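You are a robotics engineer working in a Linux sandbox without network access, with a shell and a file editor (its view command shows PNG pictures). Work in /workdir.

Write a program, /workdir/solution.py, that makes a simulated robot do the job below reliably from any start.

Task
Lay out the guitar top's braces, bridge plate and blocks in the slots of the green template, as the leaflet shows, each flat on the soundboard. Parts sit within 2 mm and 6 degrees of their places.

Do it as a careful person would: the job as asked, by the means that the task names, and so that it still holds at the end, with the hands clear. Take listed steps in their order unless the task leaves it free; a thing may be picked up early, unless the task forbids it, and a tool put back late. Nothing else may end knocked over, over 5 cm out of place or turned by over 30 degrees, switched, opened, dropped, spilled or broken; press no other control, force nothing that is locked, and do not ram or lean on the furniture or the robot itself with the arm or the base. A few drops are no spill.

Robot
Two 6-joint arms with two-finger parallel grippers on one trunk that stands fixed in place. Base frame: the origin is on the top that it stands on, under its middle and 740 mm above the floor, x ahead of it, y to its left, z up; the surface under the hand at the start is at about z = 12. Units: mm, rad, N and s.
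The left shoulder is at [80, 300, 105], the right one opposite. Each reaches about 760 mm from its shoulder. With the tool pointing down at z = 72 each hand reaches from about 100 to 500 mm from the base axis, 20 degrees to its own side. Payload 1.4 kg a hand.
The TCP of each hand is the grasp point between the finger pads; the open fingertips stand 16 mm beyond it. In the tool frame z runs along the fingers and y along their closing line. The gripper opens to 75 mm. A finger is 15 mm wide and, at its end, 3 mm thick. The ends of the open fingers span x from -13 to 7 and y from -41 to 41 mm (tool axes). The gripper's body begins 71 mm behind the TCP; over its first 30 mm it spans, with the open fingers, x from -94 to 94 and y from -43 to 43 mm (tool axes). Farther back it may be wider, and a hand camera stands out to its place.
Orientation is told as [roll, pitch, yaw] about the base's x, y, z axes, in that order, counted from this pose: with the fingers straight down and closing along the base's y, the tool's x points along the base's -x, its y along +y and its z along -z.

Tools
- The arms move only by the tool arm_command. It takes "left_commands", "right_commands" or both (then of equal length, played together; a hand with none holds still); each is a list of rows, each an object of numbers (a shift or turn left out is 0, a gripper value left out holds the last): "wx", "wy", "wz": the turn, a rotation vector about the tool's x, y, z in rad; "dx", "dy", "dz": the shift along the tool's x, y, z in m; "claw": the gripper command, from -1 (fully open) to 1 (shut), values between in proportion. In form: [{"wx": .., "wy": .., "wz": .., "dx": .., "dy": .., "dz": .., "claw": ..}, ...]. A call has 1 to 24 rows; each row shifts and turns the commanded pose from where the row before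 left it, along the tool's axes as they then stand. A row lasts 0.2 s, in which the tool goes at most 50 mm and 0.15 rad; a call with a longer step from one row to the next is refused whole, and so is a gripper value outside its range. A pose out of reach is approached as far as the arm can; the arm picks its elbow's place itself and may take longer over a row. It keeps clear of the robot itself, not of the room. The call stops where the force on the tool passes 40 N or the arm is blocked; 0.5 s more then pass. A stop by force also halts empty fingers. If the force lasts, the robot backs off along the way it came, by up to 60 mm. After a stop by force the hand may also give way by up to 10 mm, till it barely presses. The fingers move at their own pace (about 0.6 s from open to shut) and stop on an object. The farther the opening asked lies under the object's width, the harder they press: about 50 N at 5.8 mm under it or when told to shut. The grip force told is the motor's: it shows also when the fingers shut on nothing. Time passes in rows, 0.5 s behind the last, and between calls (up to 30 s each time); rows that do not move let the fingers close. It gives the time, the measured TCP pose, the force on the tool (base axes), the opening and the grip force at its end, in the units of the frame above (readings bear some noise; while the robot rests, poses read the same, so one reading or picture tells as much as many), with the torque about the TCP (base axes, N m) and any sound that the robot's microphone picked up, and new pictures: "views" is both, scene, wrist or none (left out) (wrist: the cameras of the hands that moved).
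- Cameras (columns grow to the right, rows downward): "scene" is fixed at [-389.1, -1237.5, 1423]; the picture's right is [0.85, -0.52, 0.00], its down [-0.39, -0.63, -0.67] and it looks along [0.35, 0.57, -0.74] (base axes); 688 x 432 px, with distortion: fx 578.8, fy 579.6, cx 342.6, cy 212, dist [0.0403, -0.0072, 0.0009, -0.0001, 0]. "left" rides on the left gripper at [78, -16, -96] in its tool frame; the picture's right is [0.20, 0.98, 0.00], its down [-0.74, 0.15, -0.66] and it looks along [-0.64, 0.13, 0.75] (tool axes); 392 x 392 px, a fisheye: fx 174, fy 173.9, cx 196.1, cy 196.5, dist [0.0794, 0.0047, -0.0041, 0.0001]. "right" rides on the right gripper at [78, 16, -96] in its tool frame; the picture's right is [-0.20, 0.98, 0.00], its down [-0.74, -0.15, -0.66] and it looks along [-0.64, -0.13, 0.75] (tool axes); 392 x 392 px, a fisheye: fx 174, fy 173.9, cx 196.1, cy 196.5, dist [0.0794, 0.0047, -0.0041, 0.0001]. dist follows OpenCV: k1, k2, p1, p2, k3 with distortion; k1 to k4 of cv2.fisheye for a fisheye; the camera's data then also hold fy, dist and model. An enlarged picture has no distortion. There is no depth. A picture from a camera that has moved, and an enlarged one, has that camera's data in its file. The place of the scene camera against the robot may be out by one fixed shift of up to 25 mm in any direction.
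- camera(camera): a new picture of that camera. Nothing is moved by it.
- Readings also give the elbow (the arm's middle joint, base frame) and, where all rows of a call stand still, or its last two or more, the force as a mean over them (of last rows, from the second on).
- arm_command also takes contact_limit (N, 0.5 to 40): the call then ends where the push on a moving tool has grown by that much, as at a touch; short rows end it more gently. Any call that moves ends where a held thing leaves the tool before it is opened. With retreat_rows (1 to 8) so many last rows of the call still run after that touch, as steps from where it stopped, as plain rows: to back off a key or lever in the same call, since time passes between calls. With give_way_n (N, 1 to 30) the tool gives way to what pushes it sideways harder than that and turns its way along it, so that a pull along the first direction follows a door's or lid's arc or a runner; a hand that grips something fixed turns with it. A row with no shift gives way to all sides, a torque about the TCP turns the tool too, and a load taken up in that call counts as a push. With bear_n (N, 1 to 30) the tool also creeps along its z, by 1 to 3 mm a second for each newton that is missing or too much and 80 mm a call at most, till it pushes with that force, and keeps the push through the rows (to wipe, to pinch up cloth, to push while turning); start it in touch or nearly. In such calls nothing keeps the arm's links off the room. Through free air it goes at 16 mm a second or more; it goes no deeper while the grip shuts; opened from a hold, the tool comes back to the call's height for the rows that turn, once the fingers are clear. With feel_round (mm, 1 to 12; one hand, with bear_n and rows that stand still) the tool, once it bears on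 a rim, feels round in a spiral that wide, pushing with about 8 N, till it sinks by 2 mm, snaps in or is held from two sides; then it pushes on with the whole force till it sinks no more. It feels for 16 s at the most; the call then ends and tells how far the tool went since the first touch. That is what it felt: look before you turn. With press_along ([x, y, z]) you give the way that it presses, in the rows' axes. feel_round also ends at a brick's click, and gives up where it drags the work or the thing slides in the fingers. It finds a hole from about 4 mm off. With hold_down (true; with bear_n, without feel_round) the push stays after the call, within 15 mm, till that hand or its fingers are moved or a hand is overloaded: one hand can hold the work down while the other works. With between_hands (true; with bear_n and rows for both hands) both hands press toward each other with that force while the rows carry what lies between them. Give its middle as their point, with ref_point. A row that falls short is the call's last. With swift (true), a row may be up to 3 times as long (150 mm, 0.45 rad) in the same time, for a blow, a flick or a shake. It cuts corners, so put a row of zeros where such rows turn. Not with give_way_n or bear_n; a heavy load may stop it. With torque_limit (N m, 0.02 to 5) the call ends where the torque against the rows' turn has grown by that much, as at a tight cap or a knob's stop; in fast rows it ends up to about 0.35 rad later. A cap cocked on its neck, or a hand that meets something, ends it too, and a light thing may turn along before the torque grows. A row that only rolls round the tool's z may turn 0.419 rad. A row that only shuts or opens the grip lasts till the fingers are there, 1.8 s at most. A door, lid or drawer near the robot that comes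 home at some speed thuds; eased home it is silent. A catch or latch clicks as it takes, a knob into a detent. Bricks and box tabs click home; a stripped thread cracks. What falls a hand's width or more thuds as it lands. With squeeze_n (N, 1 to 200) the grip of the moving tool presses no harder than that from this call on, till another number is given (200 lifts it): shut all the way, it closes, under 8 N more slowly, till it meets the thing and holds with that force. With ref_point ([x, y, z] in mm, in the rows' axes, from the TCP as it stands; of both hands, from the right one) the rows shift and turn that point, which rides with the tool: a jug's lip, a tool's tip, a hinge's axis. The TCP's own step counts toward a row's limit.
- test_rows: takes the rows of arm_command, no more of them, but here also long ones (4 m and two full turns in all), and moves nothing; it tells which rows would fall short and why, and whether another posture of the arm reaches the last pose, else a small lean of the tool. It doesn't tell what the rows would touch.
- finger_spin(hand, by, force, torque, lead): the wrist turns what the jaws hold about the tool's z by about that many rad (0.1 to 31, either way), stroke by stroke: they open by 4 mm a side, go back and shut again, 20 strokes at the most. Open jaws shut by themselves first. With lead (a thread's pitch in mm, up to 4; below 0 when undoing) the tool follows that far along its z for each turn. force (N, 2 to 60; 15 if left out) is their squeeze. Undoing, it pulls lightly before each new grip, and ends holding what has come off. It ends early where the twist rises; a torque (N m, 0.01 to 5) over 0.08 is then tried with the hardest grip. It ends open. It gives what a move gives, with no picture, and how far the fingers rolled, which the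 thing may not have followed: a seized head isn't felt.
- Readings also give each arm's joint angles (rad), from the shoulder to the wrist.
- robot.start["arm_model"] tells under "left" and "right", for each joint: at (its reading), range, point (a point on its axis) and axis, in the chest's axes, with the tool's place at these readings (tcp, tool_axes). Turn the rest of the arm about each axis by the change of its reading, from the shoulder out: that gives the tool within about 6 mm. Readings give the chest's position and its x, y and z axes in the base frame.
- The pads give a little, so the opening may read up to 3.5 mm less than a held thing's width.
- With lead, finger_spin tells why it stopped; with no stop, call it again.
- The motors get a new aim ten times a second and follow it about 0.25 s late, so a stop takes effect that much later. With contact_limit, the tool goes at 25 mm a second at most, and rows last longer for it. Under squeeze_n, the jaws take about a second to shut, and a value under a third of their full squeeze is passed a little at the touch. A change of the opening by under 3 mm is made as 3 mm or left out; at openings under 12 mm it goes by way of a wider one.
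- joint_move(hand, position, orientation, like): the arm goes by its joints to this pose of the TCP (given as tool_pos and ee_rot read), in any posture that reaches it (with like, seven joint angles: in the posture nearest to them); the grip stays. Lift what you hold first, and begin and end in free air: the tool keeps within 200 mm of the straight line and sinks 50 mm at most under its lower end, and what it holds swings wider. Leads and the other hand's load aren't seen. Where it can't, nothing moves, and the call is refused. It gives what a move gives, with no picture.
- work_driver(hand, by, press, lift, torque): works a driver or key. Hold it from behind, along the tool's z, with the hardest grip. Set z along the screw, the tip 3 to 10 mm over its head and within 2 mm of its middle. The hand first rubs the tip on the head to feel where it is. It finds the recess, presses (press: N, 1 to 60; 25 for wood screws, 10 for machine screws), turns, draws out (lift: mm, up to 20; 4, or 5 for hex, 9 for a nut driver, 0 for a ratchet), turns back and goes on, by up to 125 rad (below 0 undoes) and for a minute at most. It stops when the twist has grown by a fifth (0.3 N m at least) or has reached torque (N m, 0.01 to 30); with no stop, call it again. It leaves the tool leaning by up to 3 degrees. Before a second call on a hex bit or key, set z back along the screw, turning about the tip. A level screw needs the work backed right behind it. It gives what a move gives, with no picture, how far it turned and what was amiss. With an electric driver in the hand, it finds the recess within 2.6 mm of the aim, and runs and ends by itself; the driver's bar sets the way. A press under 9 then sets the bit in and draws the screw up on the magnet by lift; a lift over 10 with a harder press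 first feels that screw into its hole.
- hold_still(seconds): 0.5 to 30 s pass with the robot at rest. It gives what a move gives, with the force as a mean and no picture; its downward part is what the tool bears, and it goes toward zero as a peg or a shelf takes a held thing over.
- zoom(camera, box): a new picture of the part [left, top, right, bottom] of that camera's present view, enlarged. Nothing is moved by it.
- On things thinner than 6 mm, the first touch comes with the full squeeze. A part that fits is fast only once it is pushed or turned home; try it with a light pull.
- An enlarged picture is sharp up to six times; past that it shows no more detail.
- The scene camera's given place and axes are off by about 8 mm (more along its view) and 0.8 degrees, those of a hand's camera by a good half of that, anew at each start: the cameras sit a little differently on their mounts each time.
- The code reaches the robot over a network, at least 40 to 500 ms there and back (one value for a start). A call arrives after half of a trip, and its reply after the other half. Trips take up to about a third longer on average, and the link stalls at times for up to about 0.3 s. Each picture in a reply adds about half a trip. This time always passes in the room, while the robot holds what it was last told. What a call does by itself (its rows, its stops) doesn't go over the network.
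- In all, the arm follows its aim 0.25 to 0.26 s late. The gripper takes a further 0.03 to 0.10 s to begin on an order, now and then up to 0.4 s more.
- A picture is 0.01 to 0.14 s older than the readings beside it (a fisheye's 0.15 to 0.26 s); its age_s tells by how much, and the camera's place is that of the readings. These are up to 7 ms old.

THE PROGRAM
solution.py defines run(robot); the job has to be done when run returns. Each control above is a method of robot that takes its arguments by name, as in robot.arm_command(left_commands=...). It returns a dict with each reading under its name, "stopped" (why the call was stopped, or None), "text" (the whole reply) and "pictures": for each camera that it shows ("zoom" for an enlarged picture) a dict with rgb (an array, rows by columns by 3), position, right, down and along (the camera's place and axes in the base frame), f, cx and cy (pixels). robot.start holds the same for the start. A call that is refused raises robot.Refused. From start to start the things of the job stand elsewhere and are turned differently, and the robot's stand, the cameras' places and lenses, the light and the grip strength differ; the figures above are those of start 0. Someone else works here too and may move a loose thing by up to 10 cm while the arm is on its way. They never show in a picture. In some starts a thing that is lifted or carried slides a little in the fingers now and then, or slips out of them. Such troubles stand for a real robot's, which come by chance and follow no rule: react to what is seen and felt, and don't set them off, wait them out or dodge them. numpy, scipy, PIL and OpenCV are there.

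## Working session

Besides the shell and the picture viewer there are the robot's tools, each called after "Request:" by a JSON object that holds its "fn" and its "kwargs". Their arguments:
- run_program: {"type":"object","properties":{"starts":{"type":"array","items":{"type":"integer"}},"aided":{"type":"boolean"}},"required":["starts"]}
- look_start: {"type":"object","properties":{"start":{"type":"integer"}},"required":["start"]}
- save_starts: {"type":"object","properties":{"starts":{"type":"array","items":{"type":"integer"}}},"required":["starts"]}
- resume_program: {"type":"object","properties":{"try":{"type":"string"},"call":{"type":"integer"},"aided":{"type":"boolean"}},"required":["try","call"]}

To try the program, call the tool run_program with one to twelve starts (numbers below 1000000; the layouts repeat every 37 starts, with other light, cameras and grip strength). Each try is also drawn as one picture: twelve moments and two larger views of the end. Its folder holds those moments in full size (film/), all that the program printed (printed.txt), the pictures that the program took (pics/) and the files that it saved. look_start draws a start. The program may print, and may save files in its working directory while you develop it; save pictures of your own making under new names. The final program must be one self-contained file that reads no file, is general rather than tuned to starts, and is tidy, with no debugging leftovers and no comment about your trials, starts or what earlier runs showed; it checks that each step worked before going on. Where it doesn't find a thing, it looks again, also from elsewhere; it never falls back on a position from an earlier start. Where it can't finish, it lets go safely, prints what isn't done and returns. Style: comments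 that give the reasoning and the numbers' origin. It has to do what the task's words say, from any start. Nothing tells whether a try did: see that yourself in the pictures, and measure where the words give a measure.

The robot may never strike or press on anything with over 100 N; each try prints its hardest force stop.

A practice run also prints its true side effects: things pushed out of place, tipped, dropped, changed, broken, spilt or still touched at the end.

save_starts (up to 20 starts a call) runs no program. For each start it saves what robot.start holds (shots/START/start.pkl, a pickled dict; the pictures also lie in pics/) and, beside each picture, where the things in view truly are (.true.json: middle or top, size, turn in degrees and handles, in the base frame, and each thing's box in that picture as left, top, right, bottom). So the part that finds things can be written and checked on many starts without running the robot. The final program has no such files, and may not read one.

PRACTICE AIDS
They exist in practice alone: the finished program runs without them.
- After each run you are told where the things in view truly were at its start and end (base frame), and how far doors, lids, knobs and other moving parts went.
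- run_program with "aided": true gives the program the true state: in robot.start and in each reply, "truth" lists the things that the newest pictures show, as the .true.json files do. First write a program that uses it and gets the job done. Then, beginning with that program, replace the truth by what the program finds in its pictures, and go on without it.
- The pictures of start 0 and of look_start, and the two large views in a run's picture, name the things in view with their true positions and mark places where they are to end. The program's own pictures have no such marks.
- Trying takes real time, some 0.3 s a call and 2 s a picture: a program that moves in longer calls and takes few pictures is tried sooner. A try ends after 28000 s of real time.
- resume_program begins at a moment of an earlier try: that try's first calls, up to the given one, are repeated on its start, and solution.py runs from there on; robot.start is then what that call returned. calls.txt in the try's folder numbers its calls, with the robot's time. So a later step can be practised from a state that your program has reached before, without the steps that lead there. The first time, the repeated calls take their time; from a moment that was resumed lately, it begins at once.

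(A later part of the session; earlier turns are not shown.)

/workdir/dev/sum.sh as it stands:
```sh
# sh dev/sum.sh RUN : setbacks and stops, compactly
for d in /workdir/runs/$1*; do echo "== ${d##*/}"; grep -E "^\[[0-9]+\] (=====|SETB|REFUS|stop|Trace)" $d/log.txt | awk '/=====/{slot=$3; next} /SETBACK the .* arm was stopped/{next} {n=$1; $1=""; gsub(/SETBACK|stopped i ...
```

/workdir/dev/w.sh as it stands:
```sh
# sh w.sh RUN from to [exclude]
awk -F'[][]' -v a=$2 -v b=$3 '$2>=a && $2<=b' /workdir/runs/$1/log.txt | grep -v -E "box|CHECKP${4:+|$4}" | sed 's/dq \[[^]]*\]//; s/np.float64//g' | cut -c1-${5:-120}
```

```bash
cd /workdir; sh dev/sum.sh 033; grep -h INSPECT runs/033*/log.txt | sed 's/.*INSPECT //' | awk '{n=$(NF-3); c[n]++} END {for (k in c) print k, c[k]}'
```

```text
== 033_start23
[469]4:  no way to move long finger; [591]6:  no way to move long finger x18
== 033_start26

== 033_start27
[154]0:  fingers missed flat; [177]0:  something lies under fingers beside flat; [212]0:  fingers missed flat x4; [1025]12:  end block is not where it was; [1177]0:  no gets to slot of flat x12; [1355]1:  fingers missed bridge plate
== 033_start28
[424]4:  no way to move long finger
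== 033_start29
[144]0:  fingers missed flat; [248]1: stop is far from its aim; [590]6:  fingers missed long finger
== 033_start30
[139]0:  something lies under fingers beside flat; [575]7:  short finger is not where it was
== 033_start31
[175]0:  flat is not where it was; [273]1:  bridge plate is not where it was x2; [434]1:  fingers missed bridge plate x3; [570]2:  lower cross is not where it was; [1166]12: stop row 2 (row 2: arm would meet other arm; short by 4.0 mm and 0.01; [1169]12: stop row 2 (row 2: arm would meet other arm; short by 4.0 mm and 0.0 ; [1172]12: stop row 1 (row 1: arm would meet other arm; short by 4.0 mm and 0.01; [1175]12: stop row 2 (row 2: arm would meet other arm; short by 4.0 mm and 0.0 ; [1190]12: stop row 6 (row 6: arm would meet other arm; short by 8.0 mm and 0.01; [1205]12: stop row 6 (row 6: arm would meet other arm; short by 11.0 mm and 0.0; [1208]12: stop row 2 (row 2: arm would meet other arm; short by 5.0 mm and 0.0  x2; [1214]12: stop row 2 (row 2: arm would meet other arm; short by 7.0 mm and 0.0  x2; [1220]12: stop row 1 (row 1: arm would meet other arm; short by 4.0 mm and 0.01; [1223]12: stop row 2 (row 2: arm would meet other arm; short by 9.0 mm and 0.0 ; [1236]12: stop row 6 (row 6: arm would meet other arm; short by 12.0 mm and 0.0; [1251]12: stop row 5 (row 5: arm would meet other arm; short by 4.0 mm and 0.0 ; [1254]12: stop row 2 (row 2: arm would meet other arm; short by 6.0 mm and 0.0 ; [1257]12: stop row 1 (row 1: arm would meet other arm; short by 3.0 mm and 0.01; [1260]12: stop row 1 (row 1: arm would meet other arm; short by 3.0 mm and 0.0 ; [1263]12: stop row 2 (row 2: arm would meet other arm; short by 7.0 mm and 0.0 ; [1266]12: stop row 2 (row 2: arm would meet other arm; short by 8.0 mm and 0.0 ; [1269]12: stop row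 1 (row 1: arm would meet other arm; short by 4.0 mm and 0.01; [1283]12: stop row 6 (row 6: arm would meet other arm; short by 11.0 mm and 0.0; [1427]12: stop row 1 (row 1: arm would meet other arm; short by 11.0 mm and 0.0; [1430]12: stop row 1 (row 1: arm would meet other arm; short by 4.0 mm and 0.0  x2; [1436]12: stop row 3 (row 3: arm would meet other arm; short by 13.0 mm and 0.0; [1439]12: stop row 2 (row 2: arm would meet other arm; short by 6.0 mm and 0.0 ; [1455]12: stop row 6 (row 6: arm would meet other arm; short by 7.0 mm and 0.01; [1470]12: stop row 6 (row 6: arm would meet other arm; short by 13.0 mm and 0.0; [1473]12: stop row 2 (row 2: arm would meet other arm; short by 5.0 mm and 0.0 ; [1476]12: stop row 2 (row 2: arm would meet other arm; short by 6.0 mm and 0.0  x2; [1482]12: stop row 1 (row 1: arm would meet other arm; short by 4.0 mm and 0.01; [1485]12: stop row 1 (row 1: arm would meet other arm; short by 3.0 mm and 0.01; [1488]12: stop row 1 (row 1: arm would meet other arm; short by 5.0 mm and 0.01; [1501]12: stop row 6 (row 6: arm would meet other arm; short by 9.0 mm and 0.01; [1504]12: stop row 1 (row 1: arm would meet other arm; short by 4.0 mm and 0.01; [1507]12: stop row 1 (row 1: arm would meet other arm; short by 4.0 mm and 0.0 ; [1522]12: stop row 6 (row 6: arm would meet other arm; short by 6.0 mm and 0.01; [1525]12: stop row 2 (row 2: arm would meet other arm; short by 4.0 mm and 0.0 ; [1540]12: stop row 6 (row 6: arm would meet other arm; short by 10.0 mm and 0.0; [1543]12: stop row 1 (row 1: arm would meet other arm; short by 3.0 mm and 0.0  x2; [1549]12: stop row 2 (row 2: arm would meet other arm; short by 6.0 mm and 0.0  x2; [2198]12: stop row 2 (row 2: arm would meet other arm; short by 3.0 mm and 0.01; [2201]12: stop row 2 (row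 2: arm would meet other arm; short by 5.0 mm and 0.0 ; [2204]12: stop row 1 (row 1: arm would meet other arm; short by 4.0 mm and 0.0 ; [2207]12: stop row 2 (row 2: arm would meet other arm; short by 6.0 mm and 0.0 ; [2210]12: stop row 1 (row 1: arm would meet other arm; short by 4.0 mm and 0.01; [2213]12: stop row 1 (row 1: arm would meet other arm; short by 5.0 mm and 0.0  x2; [2228]12: stop row 6 (row 6: arm would meet other arm; short by 12.0 mm and 0.0; [2243]12: stop row 6 (row 6: arm would meet other arm; short by 13.0 mm and 0.0; [2262]12: stop row 6 (row 6: arm would meet other arm; short by 7.0 mm and 0.01; [2265]12: stop row 2 (row 2: arm would meet other arm; short by 6.0 mm and 0.0 ; [2268]12: stop row 2 (row 2: arm would meet other arm; short by 4.0 mm and 0.0 ; [2271]12: stop row 1 (row 1: arm would meet other arm; short by 4.0 mm and 0.01; [2274]12: stop row 1 (row 1: arm would meet other arm; short by 4.0 mm and 0.0 ; [2277]12: stop row 2 (row 2: arm would meet other arm; short by 7.0 mm and 0.0 ; [2280]12: stop row 1 (row 1: arm would meet other arm; short by 3.0 mm and 0.0 ; [2293]12: stop row 6 (row 6: arm would meet other arm; short by 10.0 mm and 0.0; [2296]12: stop row 2 (row 2: arm would meet other arm; short by 6.0 mm and 0.0 ; [2311]12: stop row 6 (row 6: arm would meet other arm; short by 11.0 mm and 0.0; [2314]12: stop row 2 (row 2: arm would meet other arm; short by 5.0 mm and 0.0 ; [2317]12: stop row 1 (row 1: arm would meet other arm; short by 4.0 mm and 0.0 ; [2320]12: stop row 2 (row 2: arm would meet other arm; short by 5.0 mm and 0.0 ; [2323]12: stop row 1 (row 1: arm would meet other arm; short by 3.0 mm and 0.0 ; [2326]12: stop row 2 (row 2: arm would meet other arm; short by 5.0 mm and 0.0 ; [2329]12: stop row 2 (row 2: arm would meet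 other arm; short by 6.0 mm and 0.0 
== 033_start34
[261]: stop is far from its aim; [262]: stop  (left): force on tool passed its limit at 46 N (the readings ar; [262]: REFUSED row 1 steps farther than a row can; nothing moved; [263]: stop is far from its aim; [264]: stop  (left): force on tool passed its limit at 40 N (the readings ar; [264]: REFUSED row 1 steps farther than a row can; nothing moved; [574]2:  lower cross does not go into its slot; [637]2: stop is far from its aim; [638]2: stop  (left): force on tool passed its limit at 40 N (the readings ar; [638]2: REFUSED row 1 steps farther than a row can; nothing moved; [639]2: stop is far from its aim; [652]2: stop  (left): force on tool passed its limit at 40 N (the readings ar x2; [654]2: REFUSED row 1 steps farther than a row can; nothing moved; [657]2: stop is far from its aim; [658]2: stop row 19 (row 19: joint 4 at its end (1 is at shoulder); short by ; [803]2: stop is far from its aim x4; [1302]8:  long tone bar is not where it was; [1370]9:  short tone bar is not where it was
== 033_start35

== 033_start36
[809]12: stop part has left tool
[0.5 1
[0.6 4
[0.8 1
[0.9 1
[1. 1
[1.4 1
[2.3 1
[0.2 3
[0.3 2
[0.4 6
2 288
3 23
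4 6
5 2
```

```bash
cd /workdir; cp -r src dev/src_033; sh dev/w.sh 033_start34 1 275 'glide|settle|FOUND' 150 | head -120
```

```text
[6] mount left 0.93 [-1.29 -1.55 7.43 -0.66 0.27 -0.44]
[13] mount right 1.0 [0.04 -1.63 -0.93 0.4 0.12 0.61]
[39] sight right 0.88 504 [-10.08 -4.96 -6.41 1.4 -1.67 4.37]
[42] sight right 0.95 738 [0.89 5.79 2.95 -0.13 -0.95 -0.41]
[45] sight right 0.91 343 [2.74 -0.89 -0.42 -0.52 -0.27 -0.21]
[47] sight right 0.93 570 [0.21 -1.51 -0.47 -0.2 -0.05 0.13]
[51] sight left 0.97 498 [21.64 2.06 2.61 -1.04 -1.87 -0.69]
[53] sight left 0.77 465 [1.59 2. 2. 0.56 -1.23 0.04]
[56] sight left 0.95 561 [0.89 -0.77 1.38 0.12 -0.04 -0.21]
[58] sight left 0.94 247 [-1.93 0.94 -2.12 -0.24 0.24 0.13]
[61] recognise pale [329. 8. 7.] 277 [('lower cross brace', 1.11, 0.84, [1.2, -0.2, 0.3]), ('lower cross brace', 3.19, 0.45, [-0.3, 90.2, 0.3])]
[62] notch [0.55 -0. -0.01 -0.02] [334.1 9.1 1.1 -0.3 0.3 -3.1]
[65] recognise red [384. 110. 20.] 86 [('end block', 0.16, 1.0, [-0.1, -0.1, 0.2]), ('neck block', 1.42, 0.77, [21.1, -18.4, -89.8]), ('neck block', 2
[68] recognise pale [290. 47. 7.] 175 [('transverse bar', 0.29, 1.0, [0.0, -0.0, -0.2]), ('transverse bar', 2.16, 0.64, [-4.3, 90.2, -0.3]), ('long to
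[71] recognise pale [207. 93. 7.] 143 [('flat brace', 0.83, 0.99, [5.5, -0.8, -3.7]), ('flat brace', 0.83, 0.99, [5.6, 1.1, 3.8]), ('long tone bar', 2
[75] recognise pale [227. 211. 7.] 58 [('long finger brace', 0.36, 0.98, [0.5, -0.0, -0.0]), ('maple spacer', 1.63, 0.8, [-4.0, 90.1, 0.6]), ('long fi
[78] recognise pale [342. 290. 7.] 60 [('maple spacer', 0.45, 0.96, [0.5, 0.1, -0.0]), ('long finger brace', 2.27, 0.6, [11.3, 89.9, 0.1]), ('long fin
[81] recognise pale [341. 394. 7.] 60 [('maple spacer', 1.01, 0.86, [-0.5, 0.0, 0.3]), ('long finger brace', 3.2, 0.43, [7.8, -0.4, 0.2]), ('long fing
[84] recognise red [314. 531. 20.] 101 [('neck block', 3.37, 0.37, [4.1, -23.2, 4.8]), ('neck block', 3.43, 0.35, [-10.4, -0.2, 0.2]), ('bridge plate'
[91] recognise pale [413. 346. 7.] 97 []
[94] recognise pale [469. 224. 7.] 39 [('short finger brace', 0.2, 1.0, [-1.2, -0.8, 0.2]), ('short finger brace', 2.07, 0.67, [1.5, 90.3, 0.6])]
[97] recognise red [627. 13. 20.] 89 [('neck block', 0.2, 1.0, [-2.1, -0.1, 0.0]), ('neck block', 2.03, 0.73, [26.7, 132.1, -87.8]), ('neck block', 3.
[110] recognise pale [256. -492. 7.] 149 [('long tone bar', 1.67, 0.78, [4.0, 14.1, -2.5]), ('long tone bar', 1.69, 0.77, [4.8, 10.1, -1.2]), ('long t
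[113] recognise pale [292. -536. 7.] 171 []
[116] recognise pale [248. -605. 7.] 58 [('long finger brace', 0.19, 1.0, [3.5, -0.2, -0.1]), ('maple spacer', 1.58, 0.76, [0.1, 90.0, 0.2]), ('maple 
[119] recognise pale [118. -497. 7.] 108 [('short tone bar', 1.51, 0.82, [3.2, -6.1, 4.3]), ('short tone bar', 1.82, 0.77, [6.2, 0.1, -0.0]), ('short 
[122] recognise red [410. -601. 20.] 107 [('bridge plate', 0.65, 0.96, [11.3, -0.6, 0.7]), ('bridge plate', 0.66, 0.96, [11.5, -0.4, -0.0])]
[125] recognise pale [368. -689. 7.] 41 [('short finger brace', 0.25, 1.0, [4.0, 0.4, -0.1]), ('short finger brace', 2.03, 0.71, [7.1, 89.7, -0.2])]
[129] recognise pale [175. -748. 7.] 131 []
[208] recognise pale [308. -539. 7.] 173 []
[212] recognise pale [159. -742. 7.] 132 []
[239] recognise pale [418. 365. 7.] 57 []
[260] recognise pale [418. 331. 7.] 104 []
[261] stop the hand is far from its aim
[262] STOPPED stopped in row 6 (left hand): the force on the tool passed its limit at 46 N (the readings are from after the stop); the commanded pose 
[262] stop stopped in row 6 (left hand): the force on the tool passed its limit at 46 N (the readings are from after the stop); the commanded pose is 
[262] REFUSED row 1 steps farther than a row can; nothing moved
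[263] stop the hand is far from its aim
[264] STOPPED stopped in row 6 (left hand): the force on the tool passed its limit at 40 N (the readings are from after the stop); the commanded pose 
[264] stop stopped in row 6 (left hand): the force on the tool passed its limit at 40 N (the readings are from after the stop); the commanded pose is 
[264] REFUSED row 1 steps farther than a row can; nothing moved
[275] ===== 0 flat brace [207.9 93.4 5.5 -0.8 -3.7 1.8]
```

View /workdir/runs/033_start34/film.png

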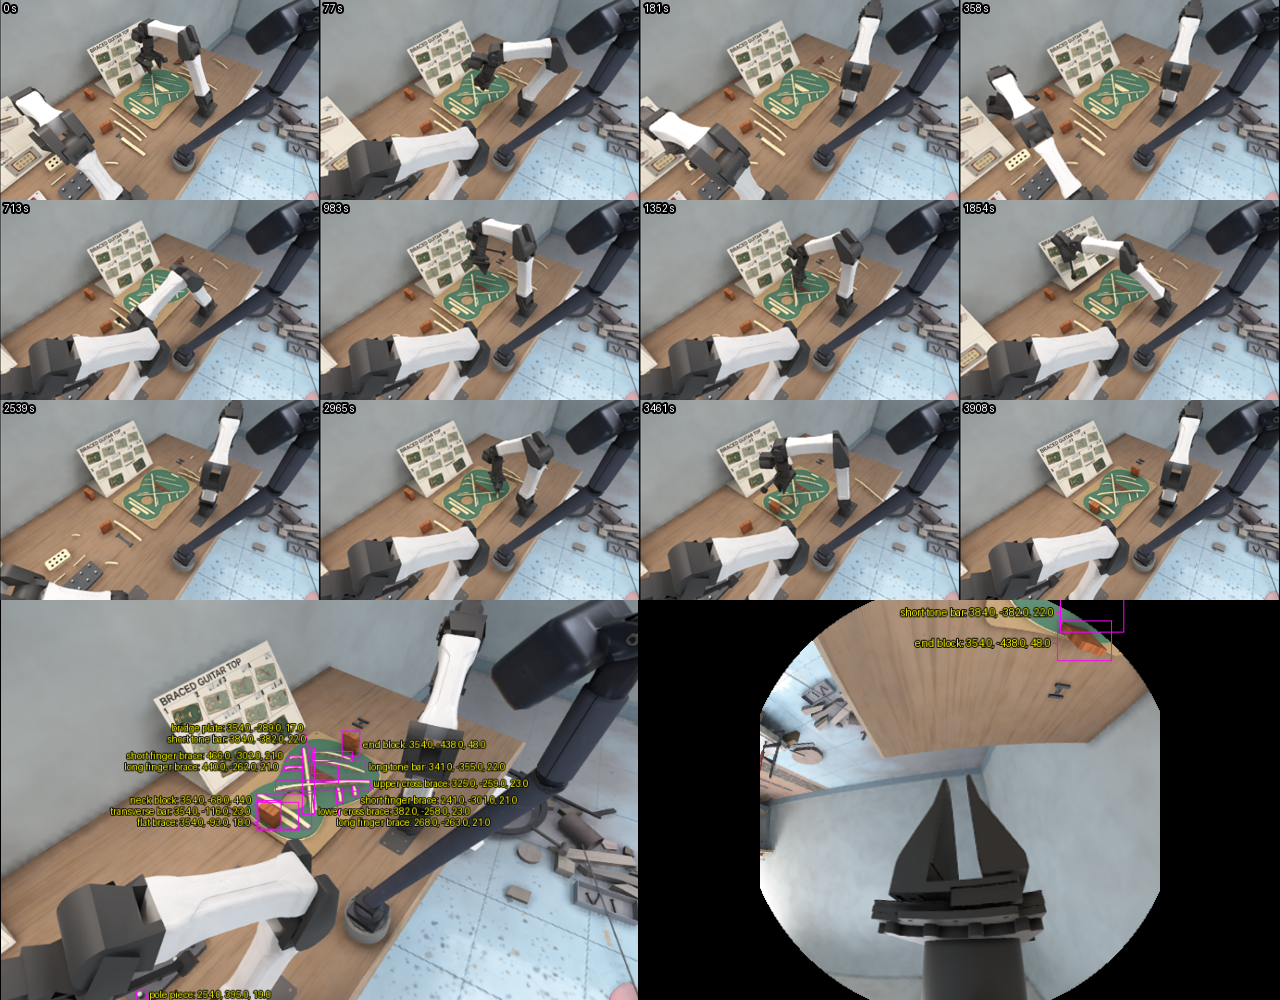

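```bash
cd /workdir && ls runs | tail -15 && wc -l src/*.py && cat dev/w.sh dev/s.sh dev/sum.sh
```

```text
030_start24
030_start27
030_start33
031_start33
032_start24
033_start23
033_start26
033_start27
033_start28
033_start29
033_start30
033_start31
033_start34
033_start35
033_start36
   188 src/10_geometry.py
   153 src/20_kit.py
   351 src/30_vision.py
   164 src/35_parts.py
   252 src/40_arm.py
   222 src/50_space.py
    67 src/55_grasps.py
   348 src/60_survey.py
   318 src/70_handling.py
   260 src/80_job.py
  2323 total
# sh w.sh RUN from to [exclude]
awk -F'[][]' -v a=$2 -v b=$3 '$2>=a && $2<=b' /workdir/runs/$1/log.txt | grep -v -E "box|CHECKP${4:+|$4}" | sed 's/dq \[[^]]*\]//; s/np.float64//g' | cut -c1-${5:-120}
# sh dev/s.sh RUN [pattern] [width]
for d in /workdir/runs/$1*; do echo $d; grep -E "^\[[0-9]+\] (${2:-=====|plan|OFF|INSPECT|laid|SETB|Trace|STOP|SOUND|end:})" $d/log.txt | sed 's/np.float64//g' | cut -c1-${3:-130}; done
# sh dev/sum.sh RUN : setbacks and stops, compactly
for d in /workdir/runs/$1*; do echo "== ${d##*/}"; grep -E "^\[[0-9]+\] (=====|SETB|REFUS|stop|Trace)" $d/log.txt | awk '/=====/{slot=$3; next} /SETBACK the .* arm was stopped/{next} {n=$1; $1=""; gsub(/SETBACK|stopped in row [0-9]+|; the commanded.*| the| brace| hand/,""); k=slot":"substr($0,1,70); if(k==last){c++} else {if(last!="")printf "%s%s%s; ",f,last,(c>1?" x"c:""); last=k; c=1; f=n}} END{print f last (c>1?" x"c:"")}'; done
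```

```bash
cd /workdir && cat src/40_arm.py
```

```text
# ----------------------------------------------------------------------------------------------
# An arm: its moves, its camera and its calibration
# ----------------------------------------------------------------------------------------------

class Setback(Exception):
    """A step did not work; whoever catches this looks at things anew."""


class Arm:
    """`q`, `goal` and `aim` are joint angles as read, as wanted and as commanded."""

    FULL_OPENING = 75.0
    FOLDED = np.array([0, -0.55, 1.35, 1.68, 0, 0])  # the hand 300 mm up and within 240 mm of the foot
    LEVERS = np.array([450, 450, 350, 260, 200, 160])  # about the hand's way for each rad of a joint
    ROW_UNITS = np.array([1000, 1000, 1000, 1, 1, 1])
    FRICTION = np.array([1.5, 2.5, 2, 9, 9, 8]) / 1000  # how far each joint stops short of its aim

    def __init__(self, robot, side):
        start = robot.start
        self.robot, self.side = robot, side
        chest = frame(np.transpose(start["chest axes"]), start["chest position"])
        self.linkage = Linkage(start["arm_model"][side], chest)
        self.zero, self.stand = np.zeros(6), np.eye(4)  # the errors of the joints' zeros and of the foot
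        self.part = self.grip = None  # what it holds, and that part's pose in the tool's frame
        self.stance = None  # in which it took that part
        self.bumps = []  # postures that it has failed to reach
        self.note(start)
        self.aim = self.goal = self.q
        self.first_picture = start["pictures"][side]
        self.mount = self.finger_mount = inverse(self.linkage.tool(self.q)) @ View(self.first_picture).pose

    def folded(self, azimuth=1.3, spin=0.0):
        """A folded posture, by default the one out of the other arm's way. Angles count toward its own side."""
        return self.FOLDED + np.sign(self.linkage.foot[1]) * np.array([azimuth, 0, 0, 0, 0, spin])

    def note(self, reply):
        read = frame(Rotation.from_euler("xyz", reply[f"{self.side}_ee_rot"]).as_matrix(), reply[f"{self.side}_tool_pos"])
        self.q = self.linkage.solve(read @ TOOL_DOWN)
        self.opening = reply[f"{self.side}_width"]
        self.force = np.array(reply.get(f"{self.side}_mean force", reply[f"{self.side}_ft_force"]))
        if self.part is not None:
            self.part.pose = self.tool @ self.grip

    def frames(self, q):
        """Where the links truly are at these readings."""
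        return [self.stand @ pose for pose in self.linkage.frames(q + self.zero + self.linkage.sag(q))]

    @property
    def tool(self):
        return self.frames(self.q)[-1]

    def solve(self, tool):
        """The readings at which the tool truly has these poses."""
        q = self.linkage.solve(inverse(self.stand) @ tool) - self.zero
        return q - self.linkage.sag(q - self.linkage.sag(q))

    def send(self, aims, opening=None, **options):
        """Play one row for each aim."""
        goal, self.goal = self.goal, self.aim  # as it has to be if this fails
        for first in range(0, len(aims), 24):
            rows, commanded = [], self.linkage.tool(self.aim)
            for pose in self.linkage.tool(np.array(aims[first:first + 24])):
                # The robot rounds a row to 0.1 mm and 0.1 mrad; the next row makes up for that.
                step = (to_twist(inverse(commanded) @ pose) / self.ROW_UNITS).round(4)
                commanded = commanded @ from_twist(step * self.ROW_UNITS)
                rows.append(dict(zip(("dx", "dy", "dz", "wx", "wy", "wz"), step.tolist())))
            if opening is not None:
                rows[0]["claw"] = float(np.clip(1 - 2 * opening / self.FULL_OPENING, -1, 1))
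            try:
                reply = self.robot.arm_command(**{f"{self.side}_commands": rows}, **options)
            except self.robot.Refused as refusal:
                raise Setback(f"a move was refused: {refusal}")
            self.note(reply)
            keep('send', self.side, self.aim, self.linkage.solve(commanded), self.q, np.array(aims[first:first + 24]), self.force, reply['text'])  #DEV
            stopped = reply["stopped"] or next((reply[key] for key in reply if "out of reach" in key), None)
            if not stopped and norm((self.linkage.tool(self.q) - commanded)[:3, 3]) > 20:
                stopped = "the hand is far from its aim"
            if self.part is not None and self.opening < self.stance.width - 4:
                stopped = "the part has left the tool"
            self.aim = self.goal = self.q if stopped else self.linkage.solve(commanded)
            if stopped:
                log('stop', stopped)  #DEV
                self.give_up(np.array(aims), str(stopped))
        self.goal = goal

    def give_up(self, aims, reason):
        """After a stop, note what it tells. If the arm has met something, back off along the way it came."""
        if "left the tool" in reason:
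            self.part = self.grip = None
        elif "blocked" in reason or "body" in reason or "force" in reason:
            passed = norm(aims - self.q).argmin()
            self.bumps += [self.q, aims[min(passed + 2, len(aims) - 1)]]
            if passed > 0:
                self.send(aims[passed - 1::-1][:3])
                self.goal = self.aim
        raise Setback(f"the {self.side} arm was stopped: {reason}")

    def follow(self, postures, pace=35.0, rest=3):
        """Go through postures at up to `pace` mm a row, easing in and out, and come to rest."""
        if self.linkage.room(postures[-1]) < -0.03:
            raise Setback(f"the {self.side} arm does not reach that far")
        corners = np.array([self.goal, *postures])
        dense = np.vstack([corners[:1], *(np.linspace(a, b, 21)[1:] for a, b in zip(corners, corners[1:]))])
        poses = self.linkage.tool(dense)
        steps = to_twist(inverse(poses[:-1]) @ poses[1:])
        effort = np.r_[0, np.cumsum(np.maximum(norm(steps[:, :3]) / pace, norm(steps[:, 3:]) / (0.025 + pace / 400)))]
        count = int(np.ceil(effort[-1])) + 2
        speeds = np.minimum(np.minimum(np.arange(1, count + 1), np.arange(count, 0, -1)), 3)
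        marks = np.cumsum(speeds) / speeds.sum() * effort[-1]
        aims, lead = [], self.aim - self.goal
        for goal in np.transpose([np.interp(marks, effort, angles) for angles in dense.T]):
            # Each joint is aimed ahead by what its friction holds it back.
            lead = np.clip(lead + 10 * (goal - self.goal), -self.FRICTION, self.FRICTION)
            self.goal = goal
            aims.append(np.clip(goal + lead, self.linkage.low, self.linkage.high))
        self.send([*aims, *[aims[-1]] * rest])

    def settle(self):
        """Shake the friction out of the joints, which shows where the robot really aims.

        All rows are relative, so without this a small difference would never be made good.
        """
        self.send([self.goal + self.FRICTION * size for size in np.repeat([2.5, -2, 1.5, -1.1, 0.7, 0], 2)])
        off = to_twist(inverse(self.linkage.tool(self.aim)) @ self.linkage.tool(self.q))
        log('settle', tw(from_twist(off)))  #DEV
        trust = 1 if norm(off * [1, 1, 1, 200, 200, 200]) > 2.5 else 0.5  # any call scatters by half a mm
        self.aim = self.goal = self.aim + trust * (self.q - self.aim)

    def glide(self, *tools, pace=12.0, rest=1):
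        """Go through tool poses that lie near each other."""
        self.follow(self.solve(np.array(tools)), pace, rest)
        log('glide off', (self.tool - tools[-1])[:3, 3].round(1), 'dq', (1000 * (self.q - self.goal)).round(), 'F', self.force)  #DEV

    def reach(self, tool):
        """Glide to a pose, and edge the aim on till the height is right to half a mm."""
        self.glide(tool)
        for _ in range(5):
            off = (self.tool - tool)[2, 3]
            if abs(off) < 0.5:
                break
            self.send([self.aim + self.solve(shift(z=-0.8 * np.clip(off, -2, 2)) @ tool) - self.goal] * 2)

    def lift(self, tool):
        """Rise to a pose, or, if that is out of reach, about as high by leaning the upper arm back."""
        posture = self.solve(tool)
        if self.linkage.room(posture) < 0.02:
            lever = norm(self.tool[:2, 3] - self.linkage.foot[:2])
            posture = self.goal - np.eye(6)[1] * min((tool - self.tool)[2, 3] / lever, 0.3)
        self.follow([np.clip(posture, self.linkage.low + 0.02, self.linkage.high - 0.02)], 12)

    def lower(self, tool, depth):
        """Come down to a pose and go on by steps till the hand lags and bears on something."""
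        self.glide(tool, pace=6)
        free_force, free_lag = min(self.force[2], 3), min((self.tool - tool)[2, 3], 1)
        for sunk in np.arange(2, depth + 1.5, 1.5):
            self.glide(shift(z=-sunk) @ tool)
            lag = (self.tool - tool)[2, 3] + sunk
            if lag - free_lag > 1.3 and self.force[2] - free_force > 3:
                return True
            free_lag = min(free_lag, (lag + free_lag) / 2)
        return False

    def open_to(self, opening, squeeze=200):
        self.send([self.aim] * 3, opening, squeeze_n=squeeze)

    def look(self):
        return View(self.robot.camera(camera=self.side)["pictures"][self.side], self)

    def zoom(self, points, least=0.19):
        """An enlarged view of the points, at least so many rad to each side (0.19 is six times)."""
        lens = View(self.first_picture, self)

        def window(points):
            local = place(inverse(lens.pose), points)
            plane = local[:, :2] / np.maximum(local[:, 2:], 0.05 * norm(local)[:, None])
            return np.array([plane.min(0), plane.max(0)])

        # The picture spans the box's corners without the fisheye's bend, so work back from that span.
        low, high = np.clip(window(points), -1.9, 1.9)
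        middle = (low + high) / 2
        wanted = middle + np.array([[-1], [1]]) * np.clip(0.55 * max(high - low), least * np.hypot(1, norm(middle)), 1.3)
        centre = lens.project(place(lens.pose, (*middle, 1)))
        box = least_squares(lambda box: (window(lens.eye + lens.rays(box[[[0, 1], [0, 3], [2, 1], [2, 3]]])) - wanted).ravel(),
                            np.clip(np.r_[centre - 8, centre + 8], 1, lens.size[0] - 1), bounds=(0, lens.size[0])).x
        log('box', box, wanted.ravel())  #DEV
        return View(self.robot.zoom(camera=self.side, box=box.tolist())["pictures"]["zoom"], self)

    def find_mount(self):
        """See where the camera truly sits by looking at the fingers at three openings."""
        views = []
        for opening in (self.FULL_OPENING, 40, 10):
            self.open_to(opening)
            views.append(self.zoom(place(self.tool, [(7, y, z) for y in (-42, 42) for z in (20, -10)])))
        fit = Fingers().fit(views)
        log('mount', self.side, fit.share, tw(inverse(views[0].tool) @ fit.pose))  #DEV
        if fit.share > 0.7:
            self.mount = self.finger_mount = inverse(fit.pose) @ views[0].pose
        return fit.share > 0.7


class Calibration:
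    """The errors of both arms and the template's pose, from sightings of the template and the bench."""

    # How large an arm's errors may well be: joint zeros, the pose of its foot, its camera's mount.
    SPREAD = np.array([0.02, 0.012, 0.012, 0.04, 0.04, 0.04, 8, 4, 2, 0.01, 0.025, 0.001, 0.2, 0.2, 0.2, 0.006, 0.006, 0.006])

    def __init__(self, arms, template_pose):
        self.arms, self.template_pose = arms, template_pose
        self.sightings = {arm.side: [] for arm in arms}
        self.levels = {arm.side: [] for arm in arms}
        self.values = np.r_[template_pose[:3, 3], yaw_of(template_pose), np.zeros(len(self.SPREAD) * len(arms))]

    def add(self, view, fit):
        camera = inverse(fit.pose) @ view.pose
        # The fit's uncertainty, carried over to the camera, plus the arm's own play (1 mm, 4 mrad).
        back = camera[:3, :3].T
        carry = np.block([[back, back @ np.cross(camera[:3, 3], np.eye(3))], [np.zeros((3, 3)), back]])
        spread = carry @ inverse(fit.information) @ carry.T + np.diag([1] * 3 + [0.004 ** 2] * 3)
        self.sightings[view.side].append((view.q, camera, inverse(np.linalg.cholesky(spread))))

    def add_level(self, arm, point, doubt):
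        """Note that a point, as the arm now sees or feels it, lies on the bench."""
        self.levels[arm.side].append((arm.q, place(inverse(arm.tool), [point]), doubt))

    @staticmethod
    def unpack(arm, errors):
        foot = shift(*arm.linkage.foot)
        return errors[:6], foot @ from_twist(errors[6:12]) @ inverse(foot), from_twist(errors[12:]) @ arm.finger_mount

    def misfit(self, values):
        template = flat_pose(*values[:4])
        misfits = [[(values[2] - TEMPLATE_HEIGHT) / 0.3]]
        for arm, errors in zip(self.arms, values[4:].reshape(len(self.arms), -1)):
            zero, stand, mount = self.unpack(arm, errors)
            misfits.append(errors / self.SPREAD)
            if self.sightings[arm.side]:
                q, cameras, weights = map(np.array, zip(*self.sightings[arm.side]))
                tools = stand @ arm.linkage.tool(q + zero + arm.linkage.sag(q))
                misfits.append((weights @ to_twist(inverse(template @ cameras) @ tools @ mount)[..., None]).ravel())
            if self.levels[arm.side]:
                q, points, doubts = map(np.array, zip(*self.levels[arm.side]))
                tools = stand @ arm.linkage.tool(q + zero + arm.linkage.sag(q))
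                misfits.append(place_each(tools, points)[:, 0, 2] / doubts)
        return np.concatenate(misfits)

    def solve(self):
        self.values = least_squares(self.misfit, self.values, loss="soft_l1", f_scale=2, x_scale="jac", max_nfev=15).x
        self.template_pose = flat_pose(*self.values[:4])
        for arm, errors in zip(self.arms, self.values[4:].reshape(len(self.arms), -1)):
            arm.zero, arm.stand, arm.mount = self.unpack(arm, errors)
```

```bash
cd /workdir && cat src/50_space.py
```

```text
# ----------------------------------------------------------------------------------------------
# Free space, and ways through it
# ----------------------------------------------------------------------------------------------

# Balls (tool x, y, z, radius) that cover the gripper with its camera, and a finger from its pad out.
HAND_BALLS = np.array([(x, y, -72, 20) for x in (-78, -44, -10) for y in (-28, 0, 28)]
                      + [(-44, 0, -110, 45), (-44, 0, -166, 50), (45, 0, -100, 20), (84, 14, -104, 22), (84, -14, -104, 22)])
FINGER_BALLS = np.array([(x, radius, z, radius) for z, back, radius in
                         ((14.4, -3.5, 1.6), (8, -10, 2.2), (0, -18, 3), (-14, -33, 4.2), (-28, -55, 7.5), (-45, -80, 11))
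                         for x in np.linspace(back, FINGERTIP_X[1] - radius, 3)])
WRIST_MOTOR = np.array([55.0, 0.0, -66.0])  # its middle, in the frame of the forearm's end


def hand_balls(opening):
    """All balls of a hand; an array of openings gives a stack of them."""
    sides = np.repeat([0, 1, -1], [len(HAND_BALLS), len(FINGER_BALLS), len(FINGER_BALLS)])
    return (np.vstack([HAND_BALLS, FINGER_BALLS, FINGER_BALLS * [1, -1, 1, 1]])
            + np.multiply.outer(opening, np.outer(sides, (0, 0.5, 0, 0))))


def ground_mask(view, doubt=0.0):
    """The pixels that show the bench, the template, or something small with bench all round it.

    Those within `doubt` (rad) of anything else are left out.
    """
    rgb, clear = cv2.GaussianBlur(view.rgb, (0, 0), 0.8), view.clear_pixels(3)
    warm = (rgb[..., :2].max(-1) + 8) / (rgb[..., 2] + 8) > 1.18  # wall, floor and paper stay under 1.1
    mask = ((warm | (greenness(rgb) > 0.08) & (rgb[..., 1] > rgb[..., 2])) & clear).astype(np.uint8)
    outlines = cv2.findContours(cv2.erode(mask, None, iterations=2), cv2.RETR_EXTERNAL, cv2.CHAIN_APPROX_SIMPLE)[0]
    # Drawings on the leaflets have these colours too, but make small patches.
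    large = [outline for outline in outlines if cv2.contourArea(outline) > 0.08 * mask.size]
    mask = cv2.dilate(cv2.drawContours(np.zeros_like(mask), large, -1, 1, cv2.FILLED), None, iterations=2) > 0
    return mask & (distance_transform_edt(mask | ~clear) > doubt * view.focal[0])


class Space:
    """What the arms must keep clear of: the robot, the parts, and all that was not seen to be free.

    A line of sight that ends on the bench runs through free air, and nothing hangs over the bench.
    So each cell of a plan keeps the lowest height at which such a line has crossed it.
    """

    CELL, LAYER = 10.0, 20.0
    CORNER = np.array([-300.0, -1150.0, 0.0])
    FOLD_RADIUS, FOLD_HEIGHT = 265.0, 240.0  # the room round and over its foot that a folded arm takes
    LEAFLET_WIDTH, LEAFLET_SLOPE = 420.0, 2.75  # it leans back by 25 degrees; this slope allows for 20

    def __init__(self, arms):
        self.arms, self.parts = arms, []
        self.template_pose = None
        self.cells = self.CORNER + self.CELL * np.stack([*np.mgrid[:126, :231], np.zeros((126, 231))], -1)
        self.levels = np.arange(0, 641, self.LAYER)
        self.bare = np.zeros(self.cells.shape[:2], bool)  # cells seen to be empty bench
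        self.flat = self.bare.copy()  # cells round a part that was found, where at most its stand is
        self.random = np.random.default_rng(0)
        self.forget()

    def forget(self):
        self.free_from = np.full(self.bare.shape, np.inf)
        for arm in self.arms:
            self.free_from[norm(self.cells - arm.linkage.foot) < self.FOLD_RADIUS] = self.FOLD_HEIGHT
        # The robot's base has its own model, and behind it there is only the open room.
        self.free_from[(self.distance_to_base(self.cells) < 40) | (self.cells[..., 0] < 0)] = 0

    def carve(self, view, doubt=0.0):
        mask = ground_mask(view, doubt).astype(np.float32)
        for z in self.levels[self.levels < view.eye[2] - 30]:
            points = self.cells + z * UP
            steep = norm(points - view.eye) < 2.6 * (view.eye[2] - z)  # flat lines magnify any error
            self.free_from[(self.free_from > z) & steep & (sample(mask, view.project(points)) > 0.9)] = z

    def allow_for_leaflet(self, tops):
        """Look for the leaflet's footprint beside the work board. It leans away, which leaves room over its foot."""
        x, y, _ = np.moveaxis(place(inverse(self.template_pose), self.cells), -1, 0)
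        strip = (abs(x) < 450) & (abs(abs(y) - BOARD[1][1] - 65) < 65)
        x, y, unseen = x[strip], y[strip], tops[strip] > 0

        def footprint(side, middle, foot, margin=0):
            return (abs(x - middle) < self.LEAFLET_WIDTH / 2 + margin) & (side * y > foot - margin)

        side, middle, foot = max(itertools.product((-1, 1), range(-150, 200, 5), range(160, 240, 4)),
                                 key=lambda guess: (unseen[footprint(*guess)] - 0.3).sum())
        inside = footprint(side, middle, foot, 15)
        if unseen[inside].mean() > 0.3 > unseen[(side * y > foot) & ~inside].mean():  # a wall would go on at its sides
            tops[strip] = np.where(inside, (side * y - foot + 12) * self.LEAFLET_SLOPE, tops[strip])

    def refresh(self, template_pose=None):
        """Work out, from what has been seen, the distances from tall things and the heights of low ones."""
        self.template_pose = template_pose
        tops = np.where(self.free_from > 40, self.free_from, 0)
        heights = np.select([self.bare, self.flat], [0, STAND_HEIGHT], LOW_THINGS)
        if template_pose is not None:
            board = self.distance_to_board(self.cells)
            heights[board < 15], tops[board < 0] = TEMPLATE_HEIGHT, 0
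            self.allow_for_leaflet(tops)
        self.heights = cv2.dilate(heights, None, iterations=2)  # the highest within the radius of a hand's ball
        self.distances = distance_transform_edt(self.levels >= tops[..., None], (self.CELL, self.CELL, self.LAYER)) - self.CELL / 2

    def look_up(self, plan, points):
        index = (points - self.CORNER) / (self.CELL, self.CELL, self.LAYER)
        return map_coordinates(plan, np.moveaxis(index, -1, 0)[:plan.ndim], order=1, mode="nearest")

    def distance_to_board(self, points):
        """As seen from above."""
        return box_distance(points * [1, 1, 0] + 10 * UP, self.template_pose, *BOARD)

    def distance_to_base(self, points, bulky=False):
        """From the mast and the arms' feet with their plates. The robot stops a hand's bulk short of these."""
        distances = [box_distance(points, np.eye(4), (-300, -45, 0), (45, 45, 900)) - 5 * bulky]
        for foot in (arm.linkage.foot for arm in self.arms):
            distances += [segment_distance(points, foot, foot + 105 * UP) - 66,
                          box_distance(points, shift(*foot), (-37, -101, 0), (37, 101, 22)) - 22 * bulky]
        return np.minimum.reduce(distances)

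    @staticmethod
    def distance_to_arm(points, arm):
        """From the other arm, which is always folded away first unless it holds out a part."""
        links = arm.frames(arm.q if arm.part else arm.folded())[1:]
        joints = [pose[:3, 3] for pose in (links[:-1] if arm.part else [*links, links[-1] @ arm.mount])]
        distances = [segment_distance(points, a, b) - 85 for a, b in zip(joints, joints[1:])]
        if arm.part:
            distances += [norm(points - place(arm.tool, ball[:3])) - ball[3] for ball in hand_balls(arm.opening)]
        return np.minimum.reduce(distances)

    def distance_to_parts(self, points, but=None):
        distance = np.full(points.shape[:-1], 1e3)
        for part in self.parts:
            if part is not but:
                half = part.shape.size / 2
                distance = np.minimum(distance, box_distance(points, part.pose, half * [-1, -1, 0], half * [1, 1, 2]))
        return distance

    def clearance(self, arm, postures, opening, part=None, grip=None, floor=LOW_THINGS):
        """For each posture, the least gap between the arm, with its load, and anything but that part.

        Without a floor, the fingers and the load may touch the low things on the bench.
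        """
        _, shoulder, elbow, forearm, _, tool = arm.frames(postures)
        motor = place_each(forearm, WRIST_MOTOR[None])
        shoulder, elbow, forearm = (pose[:, None, :3, 3] for pose in (shoulder, elbow, forearm))
        balls = hand_balls(opening)
        if grip is not None:
            balls = np.vstack([balls, np.pad(place(grip, part.shape.outline), ((0, 0), (0, 1)))])
        links = elbow + (forearm - elbow) * np.linspace(0, 1, 5)[:, None]
        points = np.concatenate([links, motor, place_each(tool, balls[..., :3])], 1)
        radii = np.r_[45, 45, 45, 45, 50, 43, np.atleast_2d(balls[..., 3])[0]]
        on_hand, bulky = np.arange(len(radii)) > 5, radii > 15
        low = np.minimum(self.distance_to_parts(points, part), np.where(bulky, points[..., 2] - self.look_up(self.heights, points), np.inf))
        gaps = [self.look_up(self.distances, points), self.distance_to_base(points, bulky),
                *(self.distance_to_arm(points, other) for other in self.arms if other is not arm),
                np.where(on_hand, segment_distance(points, shoulder, elbow) - 59, np.inf), np.where(bulky, low, np.inf)]
        if floor is not None:
            # The board counts as lower than it is, so that the fingers can take things that lie on it.
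            board = np.inf if self.template_pose is None else box_distance(points + 12 * UP, self.template_pose, *BOARD)
            gaps += [low, np.minimum(points[..., 2] - floor, board)]
        return (np.minimum.reduce(gaps) - radii).min(1)

    def feasible(self, arm, tools, openings, part, floor=-5.0, gap=2.0):
        """Which stacks of tool poses (poses by ways) the arm can take without meeting anything but that part."""
        postures = arm.solve(np.array(tools))
        good = (arm.linkage.room(postures) > 0.04 + gap / 200).all(0)
        for bump in arm.bumps:
            good &= (norm((postures - bump) * arm.LEVERS) > 40).all(0)
        for posture in postures:
            if good.any():
                good[good] = self.clearance(arm, posture[good], openings[good], part, floor=floor) > gap
        return good

    def route(self, arm, goal, floor=LOW_THINGS):
        """Postures that lead to the goal: the shortest free way through a net of random ones."""
        def clearance(postures):
            return np.minimum.reduce([self.clearance(arm, postures, arm.opening, arm.part, arm.grip, floor),
                                      *(norm((postures - bump) * arm.LEVERS) - 25 for bump in arm.bumps)])

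        ends = np.array([arm.q, goal])
        for count, scatter in ((0, 0), (200, 0.12), (500, 0.3), (1000, 0.6)):
            mixes = self.random.uniform(size=(count, 1)) + self.random.normal(0, scatter, (count, 4))[:, [0, 1, 1, 1, 2, 3]]
            nodes = ends[0] + np.clip(mixes, 0, 1) * (ends[1] - ends[0])
            nodes += self.random.normal(0, scatter, (count, 6)) * [0.3, 1, 1, 0.6, 0.3, 0.6]
            nodes = np.vstack([ends, nodes[arm.linkage.room(nodes) > 0.06]])
            margins = np.minimum(clearance(nodes) - 1, 12)
            usable = np.r_[0, 1, 2 + np.flatnonzero(margins[2:] == 12)[:70]]
            nodes, margins = nodes[usable], margins[usable]
            swing = norm((nodes[:, None] - nodes) * arm.LEVERS)
            height = arm.linkage.tool(nodes)[:, 2, 3]
            cost = (swing + 20) * (1 + (height[:, None] + height) / (200 if arm.part else 2000))  # a load stays low
            free = set()
            for _ in range(250):
                previous, way = dijkstra(cost, indices=1, return_predecessors=True)[1], [0]
                if previous[0] < 0:
                    break
                while way[-1] != 1:
                    a, b = way[-1], previous[way[-1]]
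                    steps = int(swing[a, b] / 12) + 2
                    if (a, b) not in free:
                        if (clearance(np.linspace(nodes[a], nodes[b], steps)) < np.linspace(margins[a], margins[b], steps)).any():
                            cost[a, b] = cost[b, a] = np.inf
                            break
                        free.add((a, b))
                    way.append(b)
                else:
                    return nodes[way[1:]]
        raise Setback(f"no free way for the {arm.side} arm")

    def viewpoints(self, arm, points, distance, toward, spin, floor):
        """Postures from which the camera sees the points from about that way and distance, best first."""
        count = 3000
        ways = unit(toward + self.random.normal(size=(count, 3)) * self.random.uniform(0, 0.6, (count, 1)))
        spans = distance * np.exp(self.random.normal(0.1, 0.3, count))
        # The gripper and the lens leave a window of 0.35 by 0.8 rad to each side, 0.1 rad off the tool's z.
        eyes = (shift(*(points.mean(0) + ways * spans[:, None]).T) @ turn(2, np.arctan2(ways[:, 1], ways[:, 0]))
                @ turn(1, np.arccos(ways[:, 2])) @ turn(2, self.random.uniform(-np.pi, np.pi, count)) @ TOOL_DOWN)
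        postures = arm.solve(eyes @ turn(1, 0.1) @ shift(*-arm.mount[:3, 3]))
        outside = (abs(unit(place_each(inverse(eyes), points))[..., :2]) - (0.3, 0.6)).max((1, 2)).clip(0)
        cost = 3 * norm(ways - toward) + 3 * abs(np.log(spans / distance)) + 0.25 * norm(postures - arm.q) + 30 * outside
        if spin is not None:
            cost += abs(postures[:, 5] - spin)
        postures = postures[np.argsort(cost)]
        postures = postures[arm.linkage.room(postures) > 0.06]
        return postures[self.clearance(arm, postures, arm.opening, floor=floor) > 15]
```

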